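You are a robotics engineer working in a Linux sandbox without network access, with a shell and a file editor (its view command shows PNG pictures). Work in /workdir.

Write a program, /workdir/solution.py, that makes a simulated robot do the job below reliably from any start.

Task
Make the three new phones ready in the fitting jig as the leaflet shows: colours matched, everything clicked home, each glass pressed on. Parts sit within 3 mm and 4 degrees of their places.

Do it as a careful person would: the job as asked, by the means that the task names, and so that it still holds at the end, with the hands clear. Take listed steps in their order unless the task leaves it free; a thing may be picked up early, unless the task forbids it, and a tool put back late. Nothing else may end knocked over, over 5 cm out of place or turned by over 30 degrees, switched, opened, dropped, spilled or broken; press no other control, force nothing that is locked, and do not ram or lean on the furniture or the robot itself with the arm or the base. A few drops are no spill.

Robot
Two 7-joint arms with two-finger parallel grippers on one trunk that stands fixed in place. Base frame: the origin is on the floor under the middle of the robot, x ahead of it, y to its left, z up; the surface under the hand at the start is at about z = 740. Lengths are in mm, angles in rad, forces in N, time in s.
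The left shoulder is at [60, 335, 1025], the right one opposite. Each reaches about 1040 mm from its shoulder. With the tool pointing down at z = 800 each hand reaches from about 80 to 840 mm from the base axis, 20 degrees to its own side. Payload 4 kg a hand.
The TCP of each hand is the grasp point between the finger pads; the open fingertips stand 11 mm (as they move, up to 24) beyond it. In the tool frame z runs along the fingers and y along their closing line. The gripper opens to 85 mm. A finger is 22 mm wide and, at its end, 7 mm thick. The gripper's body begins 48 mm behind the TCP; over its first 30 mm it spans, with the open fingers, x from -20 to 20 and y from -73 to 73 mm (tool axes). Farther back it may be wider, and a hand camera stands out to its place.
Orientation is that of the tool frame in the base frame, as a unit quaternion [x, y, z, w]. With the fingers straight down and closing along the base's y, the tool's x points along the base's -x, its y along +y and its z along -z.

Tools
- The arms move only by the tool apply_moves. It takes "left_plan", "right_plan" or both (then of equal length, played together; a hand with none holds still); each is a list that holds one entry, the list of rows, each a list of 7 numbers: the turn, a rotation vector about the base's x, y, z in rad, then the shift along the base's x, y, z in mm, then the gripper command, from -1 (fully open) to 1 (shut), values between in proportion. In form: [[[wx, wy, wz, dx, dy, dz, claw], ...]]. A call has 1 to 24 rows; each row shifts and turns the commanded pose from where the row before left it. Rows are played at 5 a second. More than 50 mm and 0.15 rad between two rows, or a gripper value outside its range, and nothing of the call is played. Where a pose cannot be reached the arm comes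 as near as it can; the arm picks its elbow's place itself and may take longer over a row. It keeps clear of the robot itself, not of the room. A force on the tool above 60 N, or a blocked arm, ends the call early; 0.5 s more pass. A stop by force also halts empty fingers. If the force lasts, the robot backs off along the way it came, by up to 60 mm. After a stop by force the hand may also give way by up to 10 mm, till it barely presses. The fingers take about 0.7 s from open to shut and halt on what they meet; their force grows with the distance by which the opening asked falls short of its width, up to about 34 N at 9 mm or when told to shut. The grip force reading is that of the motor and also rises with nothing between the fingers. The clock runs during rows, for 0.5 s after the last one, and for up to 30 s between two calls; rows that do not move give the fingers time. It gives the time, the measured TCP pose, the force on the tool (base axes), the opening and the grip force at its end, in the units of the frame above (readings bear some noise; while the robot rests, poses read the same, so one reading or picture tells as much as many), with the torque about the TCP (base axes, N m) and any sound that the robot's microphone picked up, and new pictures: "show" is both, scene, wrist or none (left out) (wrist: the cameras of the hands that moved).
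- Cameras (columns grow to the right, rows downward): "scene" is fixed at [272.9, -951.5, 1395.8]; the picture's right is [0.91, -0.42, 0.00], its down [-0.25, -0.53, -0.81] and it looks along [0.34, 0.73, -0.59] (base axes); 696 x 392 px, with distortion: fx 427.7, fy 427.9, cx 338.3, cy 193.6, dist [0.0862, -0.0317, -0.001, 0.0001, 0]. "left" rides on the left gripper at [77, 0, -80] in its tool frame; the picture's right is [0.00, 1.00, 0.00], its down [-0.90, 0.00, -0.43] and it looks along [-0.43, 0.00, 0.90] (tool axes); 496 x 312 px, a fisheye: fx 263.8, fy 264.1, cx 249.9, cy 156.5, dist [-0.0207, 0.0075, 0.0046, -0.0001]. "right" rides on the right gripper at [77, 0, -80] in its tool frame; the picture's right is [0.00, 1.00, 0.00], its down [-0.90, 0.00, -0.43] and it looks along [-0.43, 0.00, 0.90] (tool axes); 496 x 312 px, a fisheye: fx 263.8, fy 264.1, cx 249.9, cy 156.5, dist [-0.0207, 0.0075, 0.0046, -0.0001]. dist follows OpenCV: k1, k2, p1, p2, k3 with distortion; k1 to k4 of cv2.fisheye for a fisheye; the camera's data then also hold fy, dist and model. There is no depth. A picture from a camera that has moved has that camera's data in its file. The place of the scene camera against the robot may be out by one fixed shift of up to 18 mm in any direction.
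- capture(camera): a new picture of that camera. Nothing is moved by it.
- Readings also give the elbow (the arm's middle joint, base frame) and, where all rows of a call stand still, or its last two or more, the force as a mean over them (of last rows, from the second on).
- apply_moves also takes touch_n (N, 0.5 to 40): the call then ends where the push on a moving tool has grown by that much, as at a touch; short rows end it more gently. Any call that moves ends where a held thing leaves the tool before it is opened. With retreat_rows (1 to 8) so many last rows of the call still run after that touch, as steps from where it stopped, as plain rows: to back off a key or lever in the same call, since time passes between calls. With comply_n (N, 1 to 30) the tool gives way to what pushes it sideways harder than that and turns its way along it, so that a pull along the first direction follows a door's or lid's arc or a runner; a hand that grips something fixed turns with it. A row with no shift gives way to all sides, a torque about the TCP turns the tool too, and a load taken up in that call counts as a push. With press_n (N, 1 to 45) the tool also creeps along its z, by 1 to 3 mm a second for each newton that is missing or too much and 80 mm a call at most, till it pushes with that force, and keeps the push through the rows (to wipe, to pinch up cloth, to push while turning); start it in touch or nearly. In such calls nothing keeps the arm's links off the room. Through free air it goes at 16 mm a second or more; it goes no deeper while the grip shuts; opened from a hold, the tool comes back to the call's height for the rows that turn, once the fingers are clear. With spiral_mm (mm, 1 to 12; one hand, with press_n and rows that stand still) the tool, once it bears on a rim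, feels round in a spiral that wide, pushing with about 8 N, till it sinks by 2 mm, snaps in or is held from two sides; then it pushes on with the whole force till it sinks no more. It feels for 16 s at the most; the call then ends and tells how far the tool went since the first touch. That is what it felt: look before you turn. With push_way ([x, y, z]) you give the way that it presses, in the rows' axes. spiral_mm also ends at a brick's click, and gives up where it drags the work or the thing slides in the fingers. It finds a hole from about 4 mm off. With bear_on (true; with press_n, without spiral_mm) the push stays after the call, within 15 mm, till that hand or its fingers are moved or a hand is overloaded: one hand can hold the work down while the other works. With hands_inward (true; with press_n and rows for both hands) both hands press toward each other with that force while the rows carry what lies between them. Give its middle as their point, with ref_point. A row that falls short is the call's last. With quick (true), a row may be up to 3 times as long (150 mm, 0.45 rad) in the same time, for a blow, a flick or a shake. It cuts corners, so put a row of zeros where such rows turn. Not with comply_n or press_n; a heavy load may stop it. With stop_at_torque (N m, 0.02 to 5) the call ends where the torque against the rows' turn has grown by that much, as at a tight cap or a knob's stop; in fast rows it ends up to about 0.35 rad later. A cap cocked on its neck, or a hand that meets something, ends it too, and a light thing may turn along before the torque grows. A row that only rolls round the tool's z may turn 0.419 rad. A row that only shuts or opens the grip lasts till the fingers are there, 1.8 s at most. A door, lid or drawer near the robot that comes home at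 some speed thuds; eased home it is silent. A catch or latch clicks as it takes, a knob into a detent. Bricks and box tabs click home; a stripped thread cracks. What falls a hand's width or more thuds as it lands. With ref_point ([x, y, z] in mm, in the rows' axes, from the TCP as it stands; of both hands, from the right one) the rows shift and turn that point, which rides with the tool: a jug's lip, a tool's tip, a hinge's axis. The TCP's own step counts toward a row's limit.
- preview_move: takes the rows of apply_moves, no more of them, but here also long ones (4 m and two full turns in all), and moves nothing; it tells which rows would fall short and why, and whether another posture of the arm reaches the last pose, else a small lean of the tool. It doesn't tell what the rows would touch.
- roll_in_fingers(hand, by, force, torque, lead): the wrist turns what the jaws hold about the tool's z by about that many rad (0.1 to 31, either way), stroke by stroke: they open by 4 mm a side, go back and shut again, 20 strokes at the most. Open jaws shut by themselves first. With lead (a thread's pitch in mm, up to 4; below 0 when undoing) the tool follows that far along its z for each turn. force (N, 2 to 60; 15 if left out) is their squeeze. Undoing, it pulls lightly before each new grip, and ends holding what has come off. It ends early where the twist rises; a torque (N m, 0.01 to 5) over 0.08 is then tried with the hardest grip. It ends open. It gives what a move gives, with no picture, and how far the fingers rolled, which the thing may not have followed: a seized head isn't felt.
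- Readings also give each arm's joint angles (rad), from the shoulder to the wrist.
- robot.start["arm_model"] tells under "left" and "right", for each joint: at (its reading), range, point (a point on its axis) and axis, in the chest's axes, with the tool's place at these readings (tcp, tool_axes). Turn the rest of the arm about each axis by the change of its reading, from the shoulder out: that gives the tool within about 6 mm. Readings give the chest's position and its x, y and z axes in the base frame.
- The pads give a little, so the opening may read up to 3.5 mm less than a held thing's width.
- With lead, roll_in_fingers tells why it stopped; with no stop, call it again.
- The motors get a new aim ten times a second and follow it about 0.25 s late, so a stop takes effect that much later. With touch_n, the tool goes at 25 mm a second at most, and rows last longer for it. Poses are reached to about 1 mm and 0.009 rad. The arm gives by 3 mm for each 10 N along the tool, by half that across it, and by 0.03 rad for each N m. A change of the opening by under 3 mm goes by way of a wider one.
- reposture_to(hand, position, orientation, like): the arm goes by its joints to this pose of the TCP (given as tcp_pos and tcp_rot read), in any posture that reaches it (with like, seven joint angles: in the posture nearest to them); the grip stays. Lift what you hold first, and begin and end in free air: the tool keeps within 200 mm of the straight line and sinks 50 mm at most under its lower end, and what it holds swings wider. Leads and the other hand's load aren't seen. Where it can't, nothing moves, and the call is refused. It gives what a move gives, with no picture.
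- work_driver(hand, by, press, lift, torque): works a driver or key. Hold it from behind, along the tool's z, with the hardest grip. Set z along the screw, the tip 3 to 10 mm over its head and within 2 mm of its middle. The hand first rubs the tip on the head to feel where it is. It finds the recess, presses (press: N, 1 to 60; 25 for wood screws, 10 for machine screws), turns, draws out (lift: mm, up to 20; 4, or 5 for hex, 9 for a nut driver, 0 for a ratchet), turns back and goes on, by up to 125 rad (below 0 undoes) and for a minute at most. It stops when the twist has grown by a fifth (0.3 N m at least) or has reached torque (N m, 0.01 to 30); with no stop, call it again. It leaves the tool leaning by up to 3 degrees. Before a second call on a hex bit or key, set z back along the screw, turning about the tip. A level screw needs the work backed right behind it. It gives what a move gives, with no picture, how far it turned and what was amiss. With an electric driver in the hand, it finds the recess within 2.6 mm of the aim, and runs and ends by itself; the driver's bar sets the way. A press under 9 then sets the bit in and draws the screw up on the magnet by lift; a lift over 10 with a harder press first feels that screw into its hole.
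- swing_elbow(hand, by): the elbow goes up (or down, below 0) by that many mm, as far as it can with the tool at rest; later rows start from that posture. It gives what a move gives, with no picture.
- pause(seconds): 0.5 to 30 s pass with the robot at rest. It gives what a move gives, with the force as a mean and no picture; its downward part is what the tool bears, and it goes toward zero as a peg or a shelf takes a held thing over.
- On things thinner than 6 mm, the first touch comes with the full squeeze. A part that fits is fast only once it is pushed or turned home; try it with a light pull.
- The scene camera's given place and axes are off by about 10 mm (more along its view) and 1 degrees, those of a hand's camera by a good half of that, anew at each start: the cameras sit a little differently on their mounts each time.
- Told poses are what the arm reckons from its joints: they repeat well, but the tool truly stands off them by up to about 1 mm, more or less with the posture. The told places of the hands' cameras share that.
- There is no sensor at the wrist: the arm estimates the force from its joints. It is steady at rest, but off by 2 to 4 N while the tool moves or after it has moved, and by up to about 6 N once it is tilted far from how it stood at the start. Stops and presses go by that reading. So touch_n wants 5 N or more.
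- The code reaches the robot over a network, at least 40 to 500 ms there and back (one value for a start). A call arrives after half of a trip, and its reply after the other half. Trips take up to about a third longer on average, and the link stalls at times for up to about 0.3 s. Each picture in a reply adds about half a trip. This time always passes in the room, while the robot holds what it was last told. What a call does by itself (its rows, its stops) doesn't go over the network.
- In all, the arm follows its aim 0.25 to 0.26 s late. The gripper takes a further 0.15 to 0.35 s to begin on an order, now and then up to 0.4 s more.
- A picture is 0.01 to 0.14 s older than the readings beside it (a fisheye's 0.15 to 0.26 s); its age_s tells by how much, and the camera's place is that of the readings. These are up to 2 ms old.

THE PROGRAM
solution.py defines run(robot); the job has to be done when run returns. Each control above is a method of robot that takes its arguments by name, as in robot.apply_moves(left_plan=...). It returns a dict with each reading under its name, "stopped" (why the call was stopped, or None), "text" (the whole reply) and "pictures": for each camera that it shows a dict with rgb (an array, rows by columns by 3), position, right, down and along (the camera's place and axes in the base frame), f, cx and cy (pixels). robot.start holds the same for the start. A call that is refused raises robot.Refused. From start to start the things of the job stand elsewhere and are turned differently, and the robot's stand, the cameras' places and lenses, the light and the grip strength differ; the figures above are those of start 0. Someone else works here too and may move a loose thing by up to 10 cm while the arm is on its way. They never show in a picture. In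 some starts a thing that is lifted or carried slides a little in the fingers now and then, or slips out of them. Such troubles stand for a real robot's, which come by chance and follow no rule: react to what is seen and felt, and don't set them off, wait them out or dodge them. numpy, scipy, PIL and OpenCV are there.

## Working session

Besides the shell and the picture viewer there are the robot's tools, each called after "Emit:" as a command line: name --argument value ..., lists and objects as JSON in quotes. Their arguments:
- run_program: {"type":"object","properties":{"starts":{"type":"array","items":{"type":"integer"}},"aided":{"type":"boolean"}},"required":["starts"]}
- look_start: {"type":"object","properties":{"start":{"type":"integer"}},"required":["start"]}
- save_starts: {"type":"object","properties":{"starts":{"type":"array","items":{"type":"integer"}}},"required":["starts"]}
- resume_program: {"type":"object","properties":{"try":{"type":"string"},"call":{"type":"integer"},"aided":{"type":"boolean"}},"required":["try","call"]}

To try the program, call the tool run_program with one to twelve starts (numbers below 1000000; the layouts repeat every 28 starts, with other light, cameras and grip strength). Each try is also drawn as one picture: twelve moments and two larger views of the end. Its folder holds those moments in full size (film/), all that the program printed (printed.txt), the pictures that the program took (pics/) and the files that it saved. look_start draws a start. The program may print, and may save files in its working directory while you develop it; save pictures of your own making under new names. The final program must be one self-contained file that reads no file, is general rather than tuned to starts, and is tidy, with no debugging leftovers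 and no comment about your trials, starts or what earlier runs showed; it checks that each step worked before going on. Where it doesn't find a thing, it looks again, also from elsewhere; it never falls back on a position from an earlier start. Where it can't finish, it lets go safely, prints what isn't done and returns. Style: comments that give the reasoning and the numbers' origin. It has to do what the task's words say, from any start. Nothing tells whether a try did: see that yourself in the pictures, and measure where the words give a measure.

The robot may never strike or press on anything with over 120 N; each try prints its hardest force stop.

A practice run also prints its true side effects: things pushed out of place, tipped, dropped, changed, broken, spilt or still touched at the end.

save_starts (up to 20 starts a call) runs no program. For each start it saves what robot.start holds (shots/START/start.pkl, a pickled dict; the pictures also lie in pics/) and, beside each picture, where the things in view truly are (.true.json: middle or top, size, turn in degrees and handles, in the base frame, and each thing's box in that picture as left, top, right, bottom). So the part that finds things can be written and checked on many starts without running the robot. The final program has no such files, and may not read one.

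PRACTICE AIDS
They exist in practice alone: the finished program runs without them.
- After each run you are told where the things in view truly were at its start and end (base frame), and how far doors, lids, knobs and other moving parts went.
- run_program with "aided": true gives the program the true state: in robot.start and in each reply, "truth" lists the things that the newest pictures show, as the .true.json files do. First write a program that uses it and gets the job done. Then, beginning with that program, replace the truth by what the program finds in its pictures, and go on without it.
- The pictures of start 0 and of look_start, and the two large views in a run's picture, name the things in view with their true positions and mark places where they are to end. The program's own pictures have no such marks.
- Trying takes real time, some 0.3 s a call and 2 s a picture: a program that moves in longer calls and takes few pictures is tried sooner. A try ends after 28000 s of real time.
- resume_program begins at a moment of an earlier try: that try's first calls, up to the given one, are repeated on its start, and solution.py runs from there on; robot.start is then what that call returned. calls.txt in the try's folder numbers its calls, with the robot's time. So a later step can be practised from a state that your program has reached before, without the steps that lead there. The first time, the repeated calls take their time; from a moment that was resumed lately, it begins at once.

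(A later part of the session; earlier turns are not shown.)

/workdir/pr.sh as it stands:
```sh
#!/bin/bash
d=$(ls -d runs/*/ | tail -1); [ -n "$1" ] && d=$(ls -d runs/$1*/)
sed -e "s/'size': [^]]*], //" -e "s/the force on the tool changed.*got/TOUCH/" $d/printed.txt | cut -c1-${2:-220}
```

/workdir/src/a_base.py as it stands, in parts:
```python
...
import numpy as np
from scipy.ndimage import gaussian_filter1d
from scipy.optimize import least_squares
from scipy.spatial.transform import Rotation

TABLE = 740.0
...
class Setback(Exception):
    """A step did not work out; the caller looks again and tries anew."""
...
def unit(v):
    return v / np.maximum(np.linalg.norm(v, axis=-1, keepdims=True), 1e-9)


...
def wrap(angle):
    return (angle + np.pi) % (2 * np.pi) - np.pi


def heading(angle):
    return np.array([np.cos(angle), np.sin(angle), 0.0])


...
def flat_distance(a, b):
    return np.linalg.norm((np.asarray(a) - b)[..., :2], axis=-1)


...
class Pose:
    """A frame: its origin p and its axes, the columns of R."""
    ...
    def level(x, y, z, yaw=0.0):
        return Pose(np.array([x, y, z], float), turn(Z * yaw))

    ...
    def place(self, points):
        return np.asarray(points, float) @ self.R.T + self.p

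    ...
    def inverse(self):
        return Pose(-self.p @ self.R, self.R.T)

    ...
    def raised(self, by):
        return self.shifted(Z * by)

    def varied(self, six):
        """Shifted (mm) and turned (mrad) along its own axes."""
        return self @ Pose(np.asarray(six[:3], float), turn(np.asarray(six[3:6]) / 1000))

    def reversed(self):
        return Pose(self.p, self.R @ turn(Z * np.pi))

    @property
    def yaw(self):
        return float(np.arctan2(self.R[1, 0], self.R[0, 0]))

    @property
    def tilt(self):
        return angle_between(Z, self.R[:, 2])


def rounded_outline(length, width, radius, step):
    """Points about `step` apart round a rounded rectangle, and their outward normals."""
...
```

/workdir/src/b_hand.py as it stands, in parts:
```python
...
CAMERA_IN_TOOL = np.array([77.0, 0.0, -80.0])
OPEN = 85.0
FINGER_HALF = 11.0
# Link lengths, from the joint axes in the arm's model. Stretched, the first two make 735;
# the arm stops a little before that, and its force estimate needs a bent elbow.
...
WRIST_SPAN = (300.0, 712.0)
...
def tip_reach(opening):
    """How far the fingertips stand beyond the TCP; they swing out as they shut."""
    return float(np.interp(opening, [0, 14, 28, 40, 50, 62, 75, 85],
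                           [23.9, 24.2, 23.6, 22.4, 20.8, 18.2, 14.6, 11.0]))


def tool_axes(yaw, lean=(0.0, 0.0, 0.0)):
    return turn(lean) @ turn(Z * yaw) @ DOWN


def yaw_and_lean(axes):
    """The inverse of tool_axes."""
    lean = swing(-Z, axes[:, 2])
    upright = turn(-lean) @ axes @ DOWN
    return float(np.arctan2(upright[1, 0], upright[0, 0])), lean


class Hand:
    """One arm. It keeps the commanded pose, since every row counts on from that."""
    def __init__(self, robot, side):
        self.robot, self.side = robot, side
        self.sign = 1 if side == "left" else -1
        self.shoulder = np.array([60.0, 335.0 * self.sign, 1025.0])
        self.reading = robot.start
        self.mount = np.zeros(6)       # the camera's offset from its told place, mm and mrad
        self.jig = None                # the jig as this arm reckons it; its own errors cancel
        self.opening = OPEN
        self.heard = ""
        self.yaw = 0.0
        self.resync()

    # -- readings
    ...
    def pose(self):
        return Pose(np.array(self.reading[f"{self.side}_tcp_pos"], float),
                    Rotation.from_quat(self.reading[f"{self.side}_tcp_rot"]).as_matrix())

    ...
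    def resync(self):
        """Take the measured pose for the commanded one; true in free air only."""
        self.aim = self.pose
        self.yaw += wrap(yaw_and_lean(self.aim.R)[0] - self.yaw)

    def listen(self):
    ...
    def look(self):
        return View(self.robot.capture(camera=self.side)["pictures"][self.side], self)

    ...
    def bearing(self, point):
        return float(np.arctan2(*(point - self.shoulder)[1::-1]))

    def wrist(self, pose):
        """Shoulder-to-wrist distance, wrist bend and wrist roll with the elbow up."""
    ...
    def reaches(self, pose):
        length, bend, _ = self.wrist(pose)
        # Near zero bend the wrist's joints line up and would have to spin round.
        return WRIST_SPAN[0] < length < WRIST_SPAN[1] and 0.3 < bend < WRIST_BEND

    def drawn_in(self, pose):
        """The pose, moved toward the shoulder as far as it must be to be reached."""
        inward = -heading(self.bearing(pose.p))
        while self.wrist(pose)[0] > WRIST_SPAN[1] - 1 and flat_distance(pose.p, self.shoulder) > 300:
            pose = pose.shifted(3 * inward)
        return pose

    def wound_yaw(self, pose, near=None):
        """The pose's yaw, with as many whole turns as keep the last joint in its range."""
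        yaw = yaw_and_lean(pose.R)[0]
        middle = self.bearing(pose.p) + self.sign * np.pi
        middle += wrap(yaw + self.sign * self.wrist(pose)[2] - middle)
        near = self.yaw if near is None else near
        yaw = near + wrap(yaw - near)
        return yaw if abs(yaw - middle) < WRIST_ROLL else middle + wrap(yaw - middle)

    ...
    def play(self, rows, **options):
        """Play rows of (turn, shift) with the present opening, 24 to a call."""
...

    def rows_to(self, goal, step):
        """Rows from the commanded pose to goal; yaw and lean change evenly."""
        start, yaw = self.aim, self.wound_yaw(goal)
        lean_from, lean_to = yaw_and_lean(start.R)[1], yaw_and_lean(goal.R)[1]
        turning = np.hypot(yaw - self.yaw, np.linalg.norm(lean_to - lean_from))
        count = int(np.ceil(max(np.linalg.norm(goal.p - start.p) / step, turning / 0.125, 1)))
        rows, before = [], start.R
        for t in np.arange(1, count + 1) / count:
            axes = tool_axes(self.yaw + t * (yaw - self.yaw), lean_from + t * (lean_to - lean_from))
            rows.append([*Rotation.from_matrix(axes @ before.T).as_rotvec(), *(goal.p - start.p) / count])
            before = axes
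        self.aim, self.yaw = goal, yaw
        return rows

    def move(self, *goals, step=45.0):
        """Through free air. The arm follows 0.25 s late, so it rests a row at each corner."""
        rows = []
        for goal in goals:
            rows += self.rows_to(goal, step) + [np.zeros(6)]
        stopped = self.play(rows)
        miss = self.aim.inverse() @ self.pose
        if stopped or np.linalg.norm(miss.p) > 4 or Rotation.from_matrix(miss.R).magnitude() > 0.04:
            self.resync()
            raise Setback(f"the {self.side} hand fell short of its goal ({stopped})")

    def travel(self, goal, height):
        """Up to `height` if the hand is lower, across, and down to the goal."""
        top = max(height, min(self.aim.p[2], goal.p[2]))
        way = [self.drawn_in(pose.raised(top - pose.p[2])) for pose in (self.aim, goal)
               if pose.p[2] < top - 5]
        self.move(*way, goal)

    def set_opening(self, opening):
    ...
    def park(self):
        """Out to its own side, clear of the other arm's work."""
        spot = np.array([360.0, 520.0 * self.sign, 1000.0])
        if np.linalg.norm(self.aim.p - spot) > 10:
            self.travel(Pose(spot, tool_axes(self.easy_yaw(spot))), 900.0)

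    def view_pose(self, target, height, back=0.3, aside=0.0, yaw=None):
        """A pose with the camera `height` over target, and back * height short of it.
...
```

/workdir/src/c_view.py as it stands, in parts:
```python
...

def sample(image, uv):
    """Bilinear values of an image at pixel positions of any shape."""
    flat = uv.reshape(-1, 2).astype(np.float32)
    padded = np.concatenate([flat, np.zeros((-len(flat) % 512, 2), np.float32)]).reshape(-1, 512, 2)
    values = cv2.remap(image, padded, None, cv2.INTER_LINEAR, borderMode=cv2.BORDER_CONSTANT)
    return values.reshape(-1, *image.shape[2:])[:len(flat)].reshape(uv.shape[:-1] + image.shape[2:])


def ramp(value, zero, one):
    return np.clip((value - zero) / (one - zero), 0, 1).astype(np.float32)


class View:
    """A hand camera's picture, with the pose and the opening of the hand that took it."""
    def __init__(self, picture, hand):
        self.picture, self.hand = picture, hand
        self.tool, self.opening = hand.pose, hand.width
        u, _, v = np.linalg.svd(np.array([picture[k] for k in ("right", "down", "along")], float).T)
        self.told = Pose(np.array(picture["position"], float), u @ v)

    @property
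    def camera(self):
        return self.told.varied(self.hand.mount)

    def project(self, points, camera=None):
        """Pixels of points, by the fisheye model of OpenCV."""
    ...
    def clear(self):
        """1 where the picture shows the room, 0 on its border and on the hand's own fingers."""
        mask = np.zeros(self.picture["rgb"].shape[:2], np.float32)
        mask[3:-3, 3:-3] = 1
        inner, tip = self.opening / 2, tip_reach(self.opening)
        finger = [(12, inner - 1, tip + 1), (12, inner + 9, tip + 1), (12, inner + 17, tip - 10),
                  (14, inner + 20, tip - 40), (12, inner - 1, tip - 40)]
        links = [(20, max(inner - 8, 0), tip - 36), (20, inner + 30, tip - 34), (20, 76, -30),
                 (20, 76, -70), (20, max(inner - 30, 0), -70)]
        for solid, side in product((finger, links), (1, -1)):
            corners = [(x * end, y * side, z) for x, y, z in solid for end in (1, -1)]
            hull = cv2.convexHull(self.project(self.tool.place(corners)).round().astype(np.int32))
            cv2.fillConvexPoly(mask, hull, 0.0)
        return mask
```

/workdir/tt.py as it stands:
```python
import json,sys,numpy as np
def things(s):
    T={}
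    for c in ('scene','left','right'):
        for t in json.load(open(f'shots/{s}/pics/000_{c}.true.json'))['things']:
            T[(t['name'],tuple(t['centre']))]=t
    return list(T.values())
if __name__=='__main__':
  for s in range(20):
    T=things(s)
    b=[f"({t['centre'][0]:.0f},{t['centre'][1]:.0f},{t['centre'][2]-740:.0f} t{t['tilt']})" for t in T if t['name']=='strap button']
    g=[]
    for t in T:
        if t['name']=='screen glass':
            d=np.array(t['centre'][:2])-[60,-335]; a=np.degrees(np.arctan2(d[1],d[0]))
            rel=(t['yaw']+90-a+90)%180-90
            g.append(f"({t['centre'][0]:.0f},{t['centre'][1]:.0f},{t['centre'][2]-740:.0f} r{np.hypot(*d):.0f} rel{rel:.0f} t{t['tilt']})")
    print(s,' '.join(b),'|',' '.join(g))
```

```bash
cd /workdir; python3 - <<'E'
import re
s=open('src/b_hand.py').read()
s=s.replace('''        self.yaw = 0.0
        self.resync()
''','''        self.resync()
''')
s=s.replace('''        self.yaw += wrap(yaw_and_lean(self.aim.R)[0] - self.yaw)
''','''        last_joint = self.reading[f"{self.side}_joint angles"][6]
        rough = self.bearing(self.aim.p) + self.sign * (np.pi - last_joint)
        self.yaw = rough + wrap(yaw_and_lean(self.aim.R)[0] - rough)    # whole turns included
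''')
s=s.replace('''    def wound_yaw(self, pose, near=None):''','''    def wound_yaw(self, pose):''')
s=s.replace('''        near = self.yaw if near is None else near
        yaw = near + wrap(yaw - near)
''','')
s=s.replace('''    def rows_to(self, goal, step):
        """Rows from the commanded pose to goal; yaw and lean change evenly."""
        start, yaw = self.aim, self.wound_yaw(goal)
''','''    def rows_to(self, goal, step, yaw=None):
        """Rows from the commanded pose to goal; yaw and lean change evenly."""
        start, short_way = self.aim, yaw_and_lean(goal.R)[0]
        near = self.yaw if yaw is None else yaw
        yaw = near + wrap(short_way - near)
''')
s=s.replace('''    def move(self, *goals, step=45.0):
        """Through free air. The arm follows 0.25 s late, so it rests a row at each corner."""
        rows = []
        for goal in goals:
            rows += self.rows_to(goal, step) + [np.zeros(6)]
        stopped = self.play(rows)
''','''    def glide(self, rows):
        """Play rows through free air, and check that the hand got there."""
        stopped = self.play(rows)
''')
s=s.replace('''    def travel(self, goal, height):
        """Up to `height` if the hand is lower, across, and down to the goal."""
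        top = max(height, min(self.aim.p[2], goal.p[2]))
        way = [self.drawn_in(pose.raised(top - pose.p[2])) for pose in (self.aim, goal)
               if pose.p[2] < top - 5]
        self.move(*way, goal)
''','''    def move(self, goal, step=45.0):
        """A short straight move."""
        self.glide(self.rows_to(goal, step) + [REST])

    def travel(self, goal, height):
        """Up to `height` if the hand is lower, across while it turns, and down to the goal.

        The arm follows 0.25 s late, so it rests for a row at each corner.
        """
        rows = []
        if self.aim.p[2] < height - 5:
            rows += self.rows_to(self.drawn_in(self.aim.raised(height - self.aim.p[2])), 30) + [REST]
        above = self.drawn_in(goal.raised(height - goal.p[2])) if goal.p[2] < height - 5 else goal
        rows += self.rows_to(above, 45, self.wound_yaw(goal)) + [REST]
        if above is not goal:
            rows += self.rows_to(goal, 30) + [REST]
        self.glide(rows)
''')
s=s.replace('[np.zeros(6)]','[REST]').replace('OPEN = 85.0\n','OPEN = 85.0\nREST = np.zeros(6)                     # a row that stands still\n')
open('src/b_hand.py','w').write(s)
s=open('src/c_view.py').read()
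s=s.replace('''(20, max(inner - 8, 0), tip - 36), (20, inner + 30, tip - 34), (20, 76, -30),
                 (20, 76, -70), (20, max(inner - 30, 0), -70)]''','''(18, max(inner - 6, 0), tip - 40), (18, inner + 28, tip - 39), (18, inner + 40, tip - 60),
                 (18, 66, -70), (18, max(inner - 30, 0), -70)]''')
open('src/c_view.py','w').write(s)
E
cat > t_col.py <<'E'
import pickle,sys
from tt import things
exec(''.join(open(f'src/{f}').read() for f in ('a_base.py','b_hand.py','c_view.py')))
import matplotlib; 
E
python3 -c "import matplotlib; print(matplotlib.__version__)"
cat > t_col.py <<'E'
import pickle,sys
from tt import things
exec(''.join(open(f'src/{f}').read() for f in ('a_base.py','b_hand.py','c_view.py')))
np.set_printoptions(precision=2,suppress=True,linewidth=160)
class R: pass
tiles=[]
for k in range(20):
    r=R(); r.start=pickle.load(open(f'shots/{k}/start.pkl','rb'))
    for h in ('left','right'):
        H=Hand(r,h); v=View(r.start['pictures'][h],H)
        rgb=cv2.GaussianBlur(v.picture['rgb'].astype(np.float32),(0,0),1.0); m=v.clear>0
        w=np.median(rgb[m],0)
        L=np.log((rgb+4)/(w+4)); a=L[...,0]-L[...,1]; b=L[...,2]-L[...,1]
        hist=np.histogram2d(b[m],a[m],bins=120,range=[[-1.5,1.5],[-2,1.5]])[0]
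        t=np.clip(np.log1p(hist)*50,0,255).astype(np.uint8); t[60]|=60; t[:,68]|=60; t[0]=128;t[:,0]=128
        tiles.append(t)
        if h=='left': print(k,w,end=' ')
        else: print(w, round(H.yaw,2))
cv2.imwrite('v/m.png',np.vstack([np.hstack(tiles[i:i+10]) for i in range(0,40,10)]))
E
python3 t_col.py
```

```text
0 [124.25 130.8  128.57] [122.75 134.05 124.89] 0.0
1 [120.77 118.69 107.95] [127.55 128.71 118.46] 0.0
2 [151.2  146.34 129.58] [160.31 164.92 149.01] 0.0
3 [139.98 145.93 132.48] [172.45 166.5  153.38] 0.0
4 [128.89 135.07 121.94] [170.88 171.6  154.02] 0.0
5 [120.53 115.06 100.8 ] [108.94 109.76  97.84] 0.0
6 [112.28 102.46  87.09] [120.99 111.31  92.24] -0.0
7 [152.92 151.96 133.43] [144.4  150.76 138.97] 0.0
8 [146.43 146.95 136.96] [127.9  122.12 107.94] 0.0
9 [149.31 138.66 119.12] [152.95 157.24 147.24] 0.0
10 [149.26 145.39 133.9 ] [129.03 122.01 110.36] 0.0
11 [153.38 144.06 126.4 ] [157.56 150.32 128.89] 0.0
12 [119.26 123.43 117.91] [117.83 121.03 113.61] 0.0
13 [101.1  104.17 101.34] [128.71 128.74 122.84] -0.0
14 [89.87 95.38 88.05] [130.92 135.33 123.82] 0.0
15 [126.08 125.83 114.13] [108.13 127.59 128.92] -0.0
16 [119.95 122.93 109.48] [131.04 130.36 114.12] -0.0
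17 [112.16 112.46 101.65] [144.29 141.99 127.85] 0.0
18 [162.93 158.06 135.12] [185.98 178.76 153.5 ] 0.0
19 [115.07 114.71 100.76] [112.97 107.96  93.5 ] 0.0Traceback (most recent call last):
  File "<string>", line 1, in <module>
    import matplotlib; print(matplotlib.__version__)
    ^^^^^^^^^^^^^^^^^
ModuleNotFoundError: No module named 'matplotlib'
```

View /workdir/v/m.png

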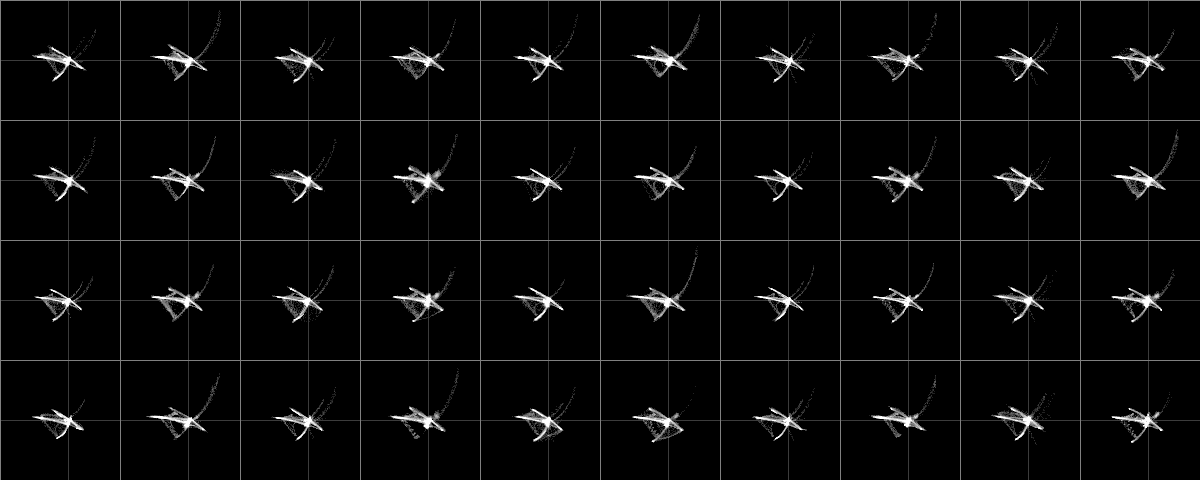

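```bash
cd /workdir; python3 - <<'E'
s=open('src/c_view.py').read()
s=s.replace('''def sample(image, uv):''','''# Hue as a direction in the plane of log(red/green) and log(blue/green), with the table's
# colour at the origin: (middle, half the range), read off histograms of the pictures.
HUES = {"pink": (0.45, 0.45), "blue": (2.35, 0.40), "teal": (3.22, 0.26),
        "green": (3.85, 0.36), "orange": (5.35, 0.42)}
COLOURS = ("pink", "blue", "green")


def sample(image, uv):''')
s=s.replace('''        self.told = Pose(np.array(picture["position"], float), u @ v)
''','''        self.told = Pose(np.array(picture["position"], float), u @ v)
        self.features = {}
''')
s=s.replace('''    @property
    def clear(self):''','''    @cached_property
    def clear(self):''')
s=s.rstrip('\n')+'''

    @cached_property
    def rgb(self):
        """The picture with the table's colour as (1, 1, 1); the 4 tames the grain in the dark."""
        smooth = cv2.GaussianBlur(self.picture["rgb"].astype(np.float32), (0, 0), 0.6)
        return ((smooth + 4) / (self.hand.white + 4)).astype(np.float32)

    @cached_property
    def chroma(self):
        """Saturation and hue. Shade scales all three channels alike and so changes neither."""
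        log = np.log(self.rgb)
        red, blue = log[..., 0] - log[..., 1], log[..., 2] - log[..., 1]
        return np.hypot(red, blue), np.arctan2(blue, red)

    def feature(self, name):
        """An image that is high on things of that colour; "light" and "dark" are log brightness."""
        if name not in self.features:
            saturation, hue = self.chroma
            if name in HUES:
                middle, half = HUES[name]
                image = (ramp(saturation, 0.14, 0.34) * ramp(abs(wrap(hue - middle)), half + 0.1, half - 0.1)
                         * ramp(self.rgb.max(2), 0.15, 0.25))
            elif name == "pad":
                image = 1 - ramp(saturation, 0.2, 0.8)
            else:
                image = np.log(self.rgb.mean(2)) * {"light": 1, "dark": -1}[name]
            self.features[name] = image
        return self.features[name]

    def chart(self, name, points):
        """A feature at points in the room, and whether the camera sees them."""
        uv = self.project(points)
        return sample(self.feature(name), uv), sample(self.clear, uv) > 0.99

    def table_colour(self):
        """The commonest colour of the picture: a median, drawn to the pixels of like hue."""
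        pixels = self.picture["rgb"][self.clear > 0] + 4.0
        white = np.median(pixels, axis=0)
        for limit in (0.3, 0.15, 0.08):
            white = np.median(pixels[np.ptp(np.log(pixels / white), axis=1) < limit], axis=0)
        return white - 4


def level_grid(centre, half_x, half_y, step):
    """Points of a level plane through centre, rows along x and columns along y."""
    xs, ys = np.arange(-half_x, half_x + 1e-6, step), np.arange(-half_y, half_y + 1e-6, step)
    return np.stack(np.broadcast_arrays(xs[:, None], ys[None, :], 0.0), axis=-1) + centre


# ---------------------------------------------------------------- fitting outlines

@dataclass
class Outline:
    """A closed or open edge of a thing, in its own frame.

    The feature is high on the inner side. With `bottom` it is the rim of an upright wall:
    where the camera sees that wall, the thing's silhouette is the wall's foot. With `line`
    it is a thin bright line instead of a step.
    """
    feature: str
    points: np.ndarray
    normals: np.ndarray
    bottom: float = None
    line: bool = False
    least: float = 0.25                # the smallest step of the feature that counts as an edge

    def seen_from(self, eye):
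        points = self.points.copy()
        if self.bottom is not None:
            points[((eye - points) * self.normals).sum(1) > 0, 2] = self.bottom
        return points


@dataclass
class Matches:
    """Points of an outline, and where a picture shows the edge across each of them."""
    view: View
    points: np.ndarray
    target: np.ndarray
    across: np.ndarray
    found: np.ndarray
    visible: np.ndarray

    def misses(self, pose, camera=None):
        return ((self.view.project(pose.place(self.points), camera) - self.target) * self.across).sum(1)


def match_outline(view, outline, pose, radius):
    """Search across the outline, `radius` pixels each way, for the edge that it predicts."""
    local = outline.seen_from(pose.local(view.camera.p))
    uv = view.project(pose.place(local))
    along = unit(view.project(pose.place(local + 0.5 * np.cross(Z, outline.normals))) - uv)
    across = along[:, ::-1] * [-1, 1]
    across *= np.sign(((view.project(pose.place(local + 0.5 * outline.normals)) - uv) * across).sum(1))[:, None]
    steps = np.arange(-radius - 3, radius + 3.1, 0.5)
    spots = (uv[:, None, None] + steps[:, None, None] * across[:, None, None]
             + np.array([-1.0, 0.0, 1.0])[:, None] * along[:, None, None])
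    profile = sample(view.feature(outline.feature), spots).mean(2)
    clear = cv2.erode(sample(view.clear, spots[:, :, 1]), np.ones((1, 9))) > 0.99
    inner, outer = np.roll(profile, 3, 1), np.roll(profile, -3, 1)
    if outline.line:
        strength = profile - np.maximum(np.roll(profile, 4, 1), np.roll(profile, -4, 1))
    else:
        strength = np.minimum(inner - outer, 4 * outline.least) + 0.1 * (inner - outer)
    score = strength * clear * (abs(steps) <= radius) * (1 - 0.4 * (steps / radius) ** 2)
    rows, best = np.arange(len(uv)), score.argmax(1).clip(6, len(steps) - 7)
    # The features are not linear in the light, so the edge's exact place is taken from the
    # colours themselves: the middle of their change from the inner side to the outer one.
    colours = sample(view.rgb, spots).mean(2)[rows[:, None], best[:, None] + np.arange(-5, 6)]
    if outline.line:
        grey = colours.mean(2)[:, 1:-1]
        weight = np.maximum(grey - np.maximum(grey[:, :1], grey[:, -1:]), 0)
    else:
        change = (colours[:, 2:] - colours[:, :-2]) * unit(colours[:, 8] - colours[:, 2])[:, None]
        weight = np.maximum(change.sum(2), 0) ** 2
    offset = steps[best] + (weight @ np.arange(-2, 2.1, 0.5)) / (weight.sum(1) + 1e-9)
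    return Matches(view, local, uv + offset[:, None] * across, across,
                   score[rows, best] > outline.least, clear[:, len(steps) // 2])


def robust_step(misses, spread, start, tolerance):
    """Parameters that make misses(parameters) small, drawn toward zero by their spread."""
    value, spread = np.array(start, float), np.asarray(spread, float)
    for _ in range(4):
        now = misses(value)
        slopes = np.stack([(misses(value + 0.1 * axis) - now) / 0.1 for axis in np.eye(len(value))], 1)
        weights = 1 / (1 + (now / tolerance) ** 2) ** 2
        normal = slopes.T @ (slopes * weights[:, None]) + np.diag(spread ** -2)
        value -= np.linalg.solve(normal, slopes.T @ (weights * now) + value * spread ** -2)
    return value


def fit_outlines(outlines, guess, views, spread, radii=(10, 6, 3, 2)):
    """The pose near guess at which the outlines lie on the pictures' edges, and the share
    of their visible points that do. `spread` tells how far it may lie along each of its axes."""
    change = np.zeros(6)
    for radius in radii:
        matches = [match_outline(view, outline, guess.varied(change), radius)
                   for view in views for outline in outlines]

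        def misses(six):
            pose = guess.varied(six)
            return np.concatenate([m.misses(pose)[m.found] for m in matches])

        change = robust_step(misses, spread, change, 0.5 * radius)
    visible = sum(m.visible.sum() for m in matches)
    total = sum(len(m.points) for m in matches)
    return guess.varied(change), (abs(misses(change)) < 1.0).sum() / max(visible, 0.5 * total)


'''
open('src/c_view.py','w').write(s)
s=open('src/b_hand.py').read()
s=s.replace('''        self.jig = None ''','''        self.white = None              # the table's colour as this camera shows it
        self.leaflet = None            # the middle of the leaflet's foot, once that is known
        self.jig = None ''')
s=s.replace('''def tool_axes(yaw''','''def hand_hull(opening):
    """Points round the fingers, the gripper's body and the camera, in the tool frame."""
    inner, tip = opening / 2, tip_reach(opening)
    corners = [(x, y, z) for x in (-FINGER_HALF, 0, FINGER_HALF)
               for y, z in ((inner, tip), (inner + 7, tip), (inner + 14, tip - 12))]
    corners += [(x * end, y, z) for end in (1, -1)
                for x, y, z in ((18, inner + 32, tip - 45), (20, 73, -48), (40, 73, -80), (48, 48, -130))]
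    corners += [(98, 25, -65), (65, 25, -60)]
    return np.array([(x, y * side, z) for x, y, z in corners for side in (1, -1)], float)


def tool_axes(yaw''',1)
s=s.replace('''    def drawn_in(self, pose):''','''    def leaflet_gap(self, pose, opening=OPEN):
        """The room left between the hand and the leaflet: 420 wide, leaning back 0.54 in 1."""
        if self.leaflet is None:
            return np.inf
        q = self.leaflet.local(pose.place(hand_hull(opening)))
        return np.maximum((0.54 * q[:, 2] - q[:, 0]) / np.hypot(1, 0.54), abs(q[:, 1]) - 212).min()

    def drawn_in(self, pose):''')
s=s.replace('''        while self.wrist(pose)[0] > WRIST_SPAN[1] - 1 and flat_distance(pose.p, self.shoulder) > 300:
''','''        while ((self.wrist(pose)[0] > WRIST_SPAN[1] - 1 or self.leaflet_gap(pose, self.opening) < 12)
               and flat_distance(pose.p, self.shoulder) > 300):
''')
s=s.replace('moved toward the shoulder as far as it must be to be reached."""','moved toward the shoulder till it is in reach and off the leaflet."""')
open('src/b_hand.py','w').write(s)
s=open('src/a_base.py').read()
s=s.replace('from scipy.ndimage import gaussian_filter1d\nfrom scipy.optimize import least_squares\n','')
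open('src/a_base.py','w').write(s)
E
cat > src/d_jig.py <<'E'
# ---------------------------------------------------------------- the jig

JIG_TOP = TABLE + 12
JIG_SIZE = (173.0, 305.0)
BAYS = (100.0, 0.0, -100.0)            # their middles along the jig's y


def pad_outline():
    """The straight parts of the three dark pads' edges, clear of the corner brackets."""
    points, normals = rounded_outline(124, 60, 0.1, 3.5)
    free = (abs(points[:, 0]) < 39) | (abs(points[:, 1]) < 15)
    return Outline("pad", np.concatenate([points[free] + y * Y for y in BAYS]),
                   np.tile(normals[free], (3, 1)))


def find_jig(view):
    """The jig's rough pose from its teal plate, if the picture shows all of it."""
    step = 2.0
    grid = level_grid([600, 0, JIG_TOP], 300, 450, step)
    teal, seen = view.chart("teal", grid)
    plate = cv2.morphologyEx(((teal > 0.5) & seen).astype(np.uint8), cv2.MORPH_CLOSE, np.ones((5, 5)))
    plate = cv2.morphologyEx(plate, cv2.MORPH_OPEN, np.ones((4, 4)))
    for contour in cv2.findContours(plate, cv2.RETR_EXTERNAL, cv2.CHAIN_APPROX_SIMPLE)[0]:
        (x, y), sides, degrees = cv2.minAreaRect(contour[..., ::-1].copy())
        if np.allclose(np.sort(sides) * step, JIG_SIZE, rtol=0.12):
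            yaw = np.radians(degrees + 90 * (sides[0] > sides[1]))
            return Pose.level(*(grid[0, 0] + step * np.array([x, y, 0])), wrap(2 * yaw) / 2)
    return None


def fit_mount(hand, jig, views):
    """Solve for the camera's mount and the jig's place together.

    Shifted views fix the mount's turn, turned views its shift; the jig's known height
    fixes the rest. Gives the share of the pads' edges that the result explains.
    """
    pads, value = pad_outline(), np.zeros(9)

    def posed(value):
        return jig.varied([*value[6:8], 0, 0, 0, value[8]])

    # The first picture, from high up, gave the jig; it settles before the others join.
    for count, radius in [(1, 8), (1, 4), (99, 16), (99, 12), (99, 8), (99, 5), (99, 3), (99, 2), (99, 2)]:
        matches = [match_outline(view, pads, posed(value), radius) for view in views[:count]]

        def misses(value):
            return np.concatenate([m.misses(posed(value), m.view.told.varied(value[:6]))[m.found]
                                   for m in matches])

        value = robust_step(misses, [3, 3, 3, 5, 5, 5, 10, 10, 30], value, 0.5 * radius)
        hand.mount = value[:6]
    hand.jig = posed(value)
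    return (abs(misses(value)) < 1.0).sum() / max(sum(m.visible.sum() for m in matches), 1)


def calibrate(hand):
    """Find the jig and, from pictures all round it, how the camera sits on this hand."""
    for x, y in ((590, -30), (590, 150), (590, -200), (470, 0), (700, 0)):
        hand.travel(hand.view_pose(np.array([x, y, JIG_TOP]), 330), 920)
        views = [hand.look()]
        hand.white = views[0].table_colour()
        jig = find_jig(views[0])
        if jig is None:
            continue
        target = jig.place([0, 30 * hand.sign, 0])
        for yaw, height, aside in ((0, 170, 0.35), (0, 140, -0.2), (1.0, 190, 0), (2.1, 190, 0),
                                   (np.pi, 150, 0.3), (np.pi, 180, -0.3)):
            hand.travel(hand.view_pose(target, height, 0.3, aside, hand.sign * yaw), 800)
            views.append(hand.look())
        if fit_mount(hand, jig, views) > 0.6:
            return
    raise Setback("the jig was not found")


E
cat > build.py <<'E'
import sys,glob
src=''.join(open(f).read() for f in sorted(glob.glob('/workdir/src/[a-z]_*.py')))
for extra in sys.argv[1:]: src+='\n\n'+open(extra).read()
open('/workdir/solution.py','w').write(src.rstrip('\n')+'\n')
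E
mkdir -p x; cat > x/dev.py <<'E'
import pickle, time as _t
np.set_printoptions(precision=1,suppress=True,linewidth=170)
TAG=['']; NSHOT=[0]; TRUTH={}
_look=Hand.look
def _dev_look(self):
    r=self.robot.capture(camera=self.side); p=r['pictures'][self.side]
    v=View(p,self); v.truth=r.get('truth'); v.n=NSHOT[0]
    import sys as _s
    f=_s._getframe(1); names=[]
    while f and len(names)<4: names.append(f.f_code.co_name); f=f.f_back
    pickle.dump(dict(pic=p,side=self.side,truth=v.truth,tag=TAG[0],by=names,reading={k:x for k,x in self.reading.items() if k not in('pictures','text','arm_model')},
        mount=self.mount,white=self.white,jig=None if self.jig is None else (self.jig.p,self.jig.R)),open(f'p{NSHOT[0]:03d}.pkl','wb'))
    NSHOT[0]+=1
    return v
Hand.look=_dev_look
_play=Hand.play
_STD=('time','tcp_pos','tcp_rot','wrist_force','mean force','torque','gripper_width','grasp_force','joint angles','elbow','joints allow','chest ')
NCALL=[0]
def _dev_play(self,rows,**o):
    s=_play(self,rows,**o)
    ex=[x[:200] for x in self.reading['text'].split('\n') if x and not any(k in x.split(':')[0] for k in _STD)]
    ex=[('TOUCH' if 'force on the tool changed' in e and 'touch_n' in o else e) for e in ex]
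    if ex: print('      >>',self.side[0],'t',self.reading['time'],self.pose.p,ex)
    return s
Hand.play=_dev_play
def st(h,tag=''):
    e=h.aim.inverse()@h.pose
    print(tag,h.side[0],'t',h.reading['time'],h.pose.p,'err',h.pose.p-h.aim.p,Rotation.from_matrix(e.R).as_rotvec()*1000,'F',h.reading[h.side+'_wrist_force'],'w',h.width,'g',h.reading[h.side+'_grasp_force'],'q',np.round(h.reading[h.side+'_joint angles'],1),'yaw %.2f'%h.yaw)
E
cat > x/collect.py <<'E'
SURVEY={'left':[(440,430),(440,200),(720,430),(720,200),(740,0)],'right':[(440,-470),(440,-240),(440,-20),(720,-500),(720,-260)]}
def run(robot):
    L,R=Hand(robot,'left'),Hand(robot,'right')
    T={}
    def note(v):
        for t in v.truth or []: T[(t['name'],tuple(t['centre']))]=t
    def safe(f,*a):
        try: f(*a); return True
        except Setback as e: print('SETBACK',e); return False
    L.park()
    for h,o in ((R,L),(L,R)):
        o.park(); TAG[0]='cal'; calibrate(h); print(h.side,'mount',h.mount,'jig',h.jig.p,h.jig.yaw*1000,'white',h.white); st(h)
        h.leaflet=Pose.level(h.jig.p[0]+195,h.jig.p[1],TABLE)
        TAG[0]='survey'
        for x,y in SURVEY[h.side]:
            safe(h.travel,h.view_pose(np.array([x,y,TABLE]),280),900); note(h.look()); st(h,f'sv {x} {y}')
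    for h,o in ((L,R),(R,L)):
        o.park(); seen={}
        for (n,c),t in sorted(T.items(),key=lambda k:-abs(k[0][1][1])):
            c=np.array(c)
            if (c[1]>0)!=(h.sign>0) or n=='hand strap': continue
            if n=='strap button':
                for k,(back,aside) in enumerate(((0.35,0.45),(0.35,-0.45),(0.0,0.0),(0.55,0))):
                    TAG[0]=('button',tuple(c),k)
                    safe(h.travel,h.view_pose(np.array([c[0],c[1],TABLE+10]),145,back,aside),800); h.look()
                continue
            if n not in('compact case','compact phone','front bumper','screen glass'): continue
            seen[n]=seen.get(n,0)+1
            if seen[n]>(3 if n=='screen glass' else 2 if n=='compact case' else 1): continue
            yaw=wrap(2*np.radians(t['yaw']+90))/2
            for k,up in enumerate((100,35)):
                best=None
                for lean in (0,0.1,0.2,0.3):
                    for fl in (0,np.pi):
                        p=Pose(np.array([c[0],c[1],t['foot_top_z'][0]+18+up]),tool_axes(yaw+fl,lean*heading(h.bearing(c)-np.pi/2)))
                        if best is None and h.reaches(p.raised(-up)) and abs(h.wound_yaw(p))<3.9: best=p
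                if best is None: print('no pose',n,c); break
                TAG[0]=(n,tuple(c),k)
                if not safe(h.travel,h.drawn_in(best),860 if k==0 else 0): st(h,n)
                h.look()
    print('end',robot.pause(seconds=0.5)['time'])
    p=h.robot.preview_move(right_plan=[[[0,0,0,500,0,0,-1],[0,0,2.0,-500,0,0,-1]]]); print(p['text'],p.keys())
E
python3 build.py x/dev.py x/collect.py; python3 -c "import solution"
```

```text
(no output)
```

Emit:
run_program --starts '[28]' --aided true

```text
start 28: the program ran to its end; ended at 182 s after 109 calls; force stops 0; side effects: none; picture: runs/012_start28/film.png
truly, at the start (base frame, mm): compact case middle [536.0, 107.0, 743.0], turned -93.0 degrees; screen glass middle [722.0, -382.0, 757.0], turned -91.0 degrees; compact case middle [542.0, 322.0, 743.0], turned -106.0 degrees; screen glass middle [721.0, -462.0, 757.0], turned -91.0 degrees; compact case middle [550.0, 191.0, 743.0], turned -92.0 degrees; screen glass middle [756.0, -567.0, 757.0], turned -71.0 degrees; compact phone middle [715.0, 288.0, 755.0], turned -91.0 degrees; front bumper middle [543.0, -374.0, 754.0], turned -112.0 degrees; strap button middle [594.0, 189.0, 749.0], turned -43.0 degrees; compact phone middle [713.0, 200.0, 755.0], turned -91.0 degrees; front bumper middle [509.0, -457.0, 754.0], turned -112.0 degrees; strap button middle [579.0, -292.0, 747.0], turned 164.0 degrees; compact phone middle [712.0, 112.0, 755.0], turned -91.0 degrees; front bumper middle [475.0, -540.0, 754.0], turned -112.0 degrees; strap button middle [483.0, -226.0, 755.0], turned -146.0 degrees; hand strap middle [525.0, -216.0, 755.0]
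truly, at the end (base frame, mm): compact case middle [536.0, 107.0, 743.0], turned -93.0 degrees; screen glass middle [722.0, -382.0, 757.0], turned -91.0 degrees; compact case middle [542.0, 322.0, 743.0], turned -106.0 degrees; screen glass middle [721.0, -462.0, 757.0], turned -91.0 degrees; compact case middle [550.0, 191.0, 743.0], turned -92.0 degrees; screen glass middle [756.0, -567.0, 757.0], turned -71.0 degrees; compact phone middle [715.0, 288.0, 755.0], turned -91.0 degrees; front bumper middle [543.0, -374.0, 754.0], turned -112.0 degrees; strap button middle [594.0, 189.0, 749.0], turned -43.0 degrees; compact phone middle [713.0, 200.0, 755.0], turned -91.0 degrees; front bumper middle [509.0, -457.0, 754.0], turned -112.0 degrees; strap button middle [579.0, -292.0, 747.0], turned 164.0 degrees; compact phone middle [712.0, 112.0, 755.0], turned -91.0 degrees; front bumper middle [475.0, -540.0, 754.0], turned -112.0 degrees; strap button middle [483.0, -226.0, 755.0], turned -146.0 degrees; hand strap middle [525.0, -216.0, 755.0]
right mount [ 0.7 -3.9 -3.1 -3.9  5.3  2.1] jig [ 571.6 -116.1  752. ] 0.03856981745477746 white [155. 146. 134.]
 r t 22.7 [550.8 -92.5 852. ] err [-0.2  0.5  0. ] [ 2. -4. -2.] F [0.9, 0.2, 1.6] w 85.1 g 0.1 q [ 0.5  0.7  0.1  1.4 -0.1  1.  -0.4] yaw -3.14
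sv 440 -470 r t 30.6 [ 434.8 -467.   940. ] err [ 1.  -0.3  0. ] [-1.  -3.9  1.5] F [0.5, 2.5, 1.5] w 85.1 g 0.0 q [-0.8  0.4 -0.6  1.8  0.2  1.   2.8] yaw -0.49
sv 440 -240 r t 33.6 [ 434.8 -239.6  939.7] err [ 1.8  0.4 -0.3] [ 0. -2.  2.] F [-0.3, -0.9, -0.6] w 85.1 g 0.0 q [-0.3  0.4 -0.7  1.8  0.3  1.   2.6] yaw 0.00
sv 440 -20 r t 36.6 [434.6 -19.7 939.5] err [ 1.6  0.3 -0.5] [-2. -2.  2.] F [0.4, -0.3, 0.9] w 85.1 g 0.1 q [ 0.3  0.6 -0.7  1.5  0.4  1.2  2.1] yaw 0.00
sv 720 -500 r t 41.3 [ 715.  -497.3  939.3] err [ 1.5  0.  -0.7] [-1.6  2.4 -0.6] F [0.0, 2.6, 0.3] w 85.1 g 0.1 q [-0.4  1.1 -0.5  0.5  0.5  1.6  2.9] yaw -0.39
sv 720 -260 r t 44.5 [ 715.  -259.2  940.1] err [2.  0.5 0.1] [ 0.   2.  -2.9] F [0.1, 2.0, -0.2] w 85.1 g 0.1 q [-0.   1.  -0.6  0.6  0.5  1.6  2.8] yaw -0.04
left mount [ 5.5  1.4  1.2 -0.3  8.  -8. ] jig [ 571.8 -116.1  752. ] -0.06731569529226822 white [163. 151. 136.]
 l t 70.7 [544.3 -39.9 852.4] err [ 1.3 -0.9  0.4] [-0. -2.  4.] F [0.9, -0.7, -0.7] w 85.1 g 0.1 q [ 0.6  0.9 -0.2  1.1  0.2  1.2 -0.7] yaw 3.14
sv 440 430 l t 79.1 [435.2 426.6 940.1] err [ 1.7 -0.7  0.1] [2.  0.4 0.6] F [-0.7, -0.7, 0.8] w 85.1 g 0.0 q [-1.   0.5 -1.1  1.8  0.5  1.1  2.5] yaw 0.39
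sv 440 200 l t 82.1 [434.  198.7 940. ] err [ 1.  -1.3  0. ] [ 0. -2. -2.] F [-0.5, -1.4, 1.0] w 85.1 g 0.1 q [-0.4  0.6 -1.1  1.8  0.6  1.1  2.2] yaw 0.00
sv 720 430 l t 85.8 [713.9 426.7 939.1] err [ 0.6 -1.3 -0.9] [-2.6  3.7  1.8] F [0.3, -1.3, 0.3] w 85.1 g 0.0 q [-0.3  1.1 -0.8  0.6  0.7  1.6  2.8] yaw 0.29
sv 720 200 l t 88.9 [713.9 198.3 939.7] err [ 0.9 -1.7 -0.3] [-2.  2.  2.] F [0.5, -0.3, 0.9] w 85.1 g 0.0 q [ 0.   1.1 -0.8  0.6  0.7  1.6  2.7] yaw 0.00
sv 740 0 l t 91.7 [740.7  -5.  963.8] err [ 0.  -1.3 -0.2] [ 1.9  2.1 -0.4] F [-0.3, 1.0, 1.0] w 85.1 g 0.0 q [ 0.3  1.1 -0.9  0.5  0.8  1.4  2.5] yaw 0.00
end 180.9
right hand would fall short: row 1, 2 (row 1: joint 4 at its end (1 is at the shoulder); short by 201.0 mm and 0.0 rad; another posture of the arm reaches the last pose) dict_keys(['stopped', 'text', 'right hand would fall short', 'truth', 'pictures'])
```

```bash
cd /workdir; ./pr.sh
```

```text
right mount [ 0.7 -3.9 -3.1 -3.9  5.3  2.1] jig [ 571.6 -116.1  752. ] 0.03856981745477746 white [155. 146. 134.]
 r t 22.7 [550.8 -92.5 852. ] err [-0.2  0.5  0. ] [ 2. -4. -2.] F [0.9, 0.2, 1.6] w 85.1 g 0.1 q [ 0.5  0.7  0.1  1.4 -0.1  1.  -0.4] yaw -3.14
sv 440 -470 r t 30.6 [ 434.8 -467.   940. ] err [ 1.  -0.3  0. ] [-1.  -3.9  1.5] F [0.5, 2.5, 1.5] w 85.1 g 0.0 q [-0.8  0.4 -0.6  1.8  0.2  1.   2.8] yaw -0.49
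sv 440 -240 r t 33.6 [ 434.8 -239.6  939.7] err [ 1.8  0.4 -0.3] [ 0. -2.  2.] F [-0.3, -0.9, -0.6] w 85.1 g 0.0 q [-0.3  0.4 -0.7  1.8  0.3  1.   2.6] yaw 0.00
sv 440 -20 r t 36.6 [434.6 -19.7 939.5] err [ 1.6  0.3 -0.5] [-2. -2.  2.] F [0.4, -0.3, 0.9] w 85.1 g 0.1 q [ 0.3  0.6 -0.7  1.5  0.4  1.2  2.1] yaw 0.00
sv 720 -500 r t 41.3 [ 715.  -497.3  939.3] err [ 1.5  0.  -0.7] [-1.6  2.4 -0.6] F [0.0, 2.6, 0.3] w 85.1 g 0.1 q [-0.4  1.1 -0.5  0.5  0.5  1.6  2.9] yaw -0.39
sv 720 -260 r t 44.5 [ 715.  -259.2  940.1] err [2.  0.5 0.1] [ 0.   2.  -2.9] F [0.1, 2.0, -0.2] w 85.1 g 0.1 q [-0.   1.  -0.6  0.6  0.5  1.6  2.8] yaw -0.04
left mount [ 5.5  1.4  1.2 -0.3  8.  -8. ] jig [ 571.8 -116.1  752. ] -0.06731569529226822 white [163. 151. 136.]
 l t 70.7 [544.3 -39.9 852.4] err [ 1.3 -0.9  0.4] [-0. -2.  4.] F [0.9, -0.7, -0.7] w 85.1 g 0.1 q [ 0.6  0.9 -0.2  1.1  0.2  1.2 -0.7] yaw 3.14
sv 440 430 l t 79.1 [435.2 426.6 940.1] err [ 1.7 -0.7  0.1] [2.  0.4 0.6] F [-0.7, -0.7, 0.8] w 85.1 g 0.0 q [-1.   0.5 -1.1  1.8  0.5  1.1  2.5] yaw 0.39
sv 440 200 l t 82.1 [434.  198.7 940. ] err [ 1.  -1.3  0. ] [ 0. -2. -2.] F [-0.5, -1.4, 1.0] w 85.1 g 0.1 q [-0.4  0.6 -1.1  1.8  0.6  1.1  2.2] yaw 0.00
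sv 720 430 l t 85.8 [713.9 426.7 939.1] err [ 0.6 -1.3 -0.9] [-2.6  3.7  1.8] F [0.3, -1.3, 0.3] w 85.1 g 0.0 q [-0.3  1.1 -0.8  0.6  0.7  1.6  2.8] yaw 0.29
sv 720 200 l t 88.9 [713.9 198.3 939.7] err [ 0.9 -1.7 -0.3] [-2.  2.  2.] F [0.5, -0.3, 0.9] w 85.1 g 0.0 q [ 0.   1.1 -0.8  0.6  0.7  1.6  2.7] yaw 0.00
sv 740 0 l t 91.7 [740.7  -5.  963.8] err [ 0.  -1.3 -0.2] [ 1.9  2.1 -0.4] F [-0.3, 1.0, 1.0] w 85.1 g 0.0 q [ 0.3  1.1 -0.9  0.5  0.8  1.4  2.5] yaw 0.00
end 180.9
right hand would fall short: row 1, 2 (row 1: joint 4 at its end (1 is at the shoulder); short by 201.0 mm and 0.0 rad; another posture of the arm reaches the last pose) dict_keys(['stopped', 'text', 'right hand would fa
```

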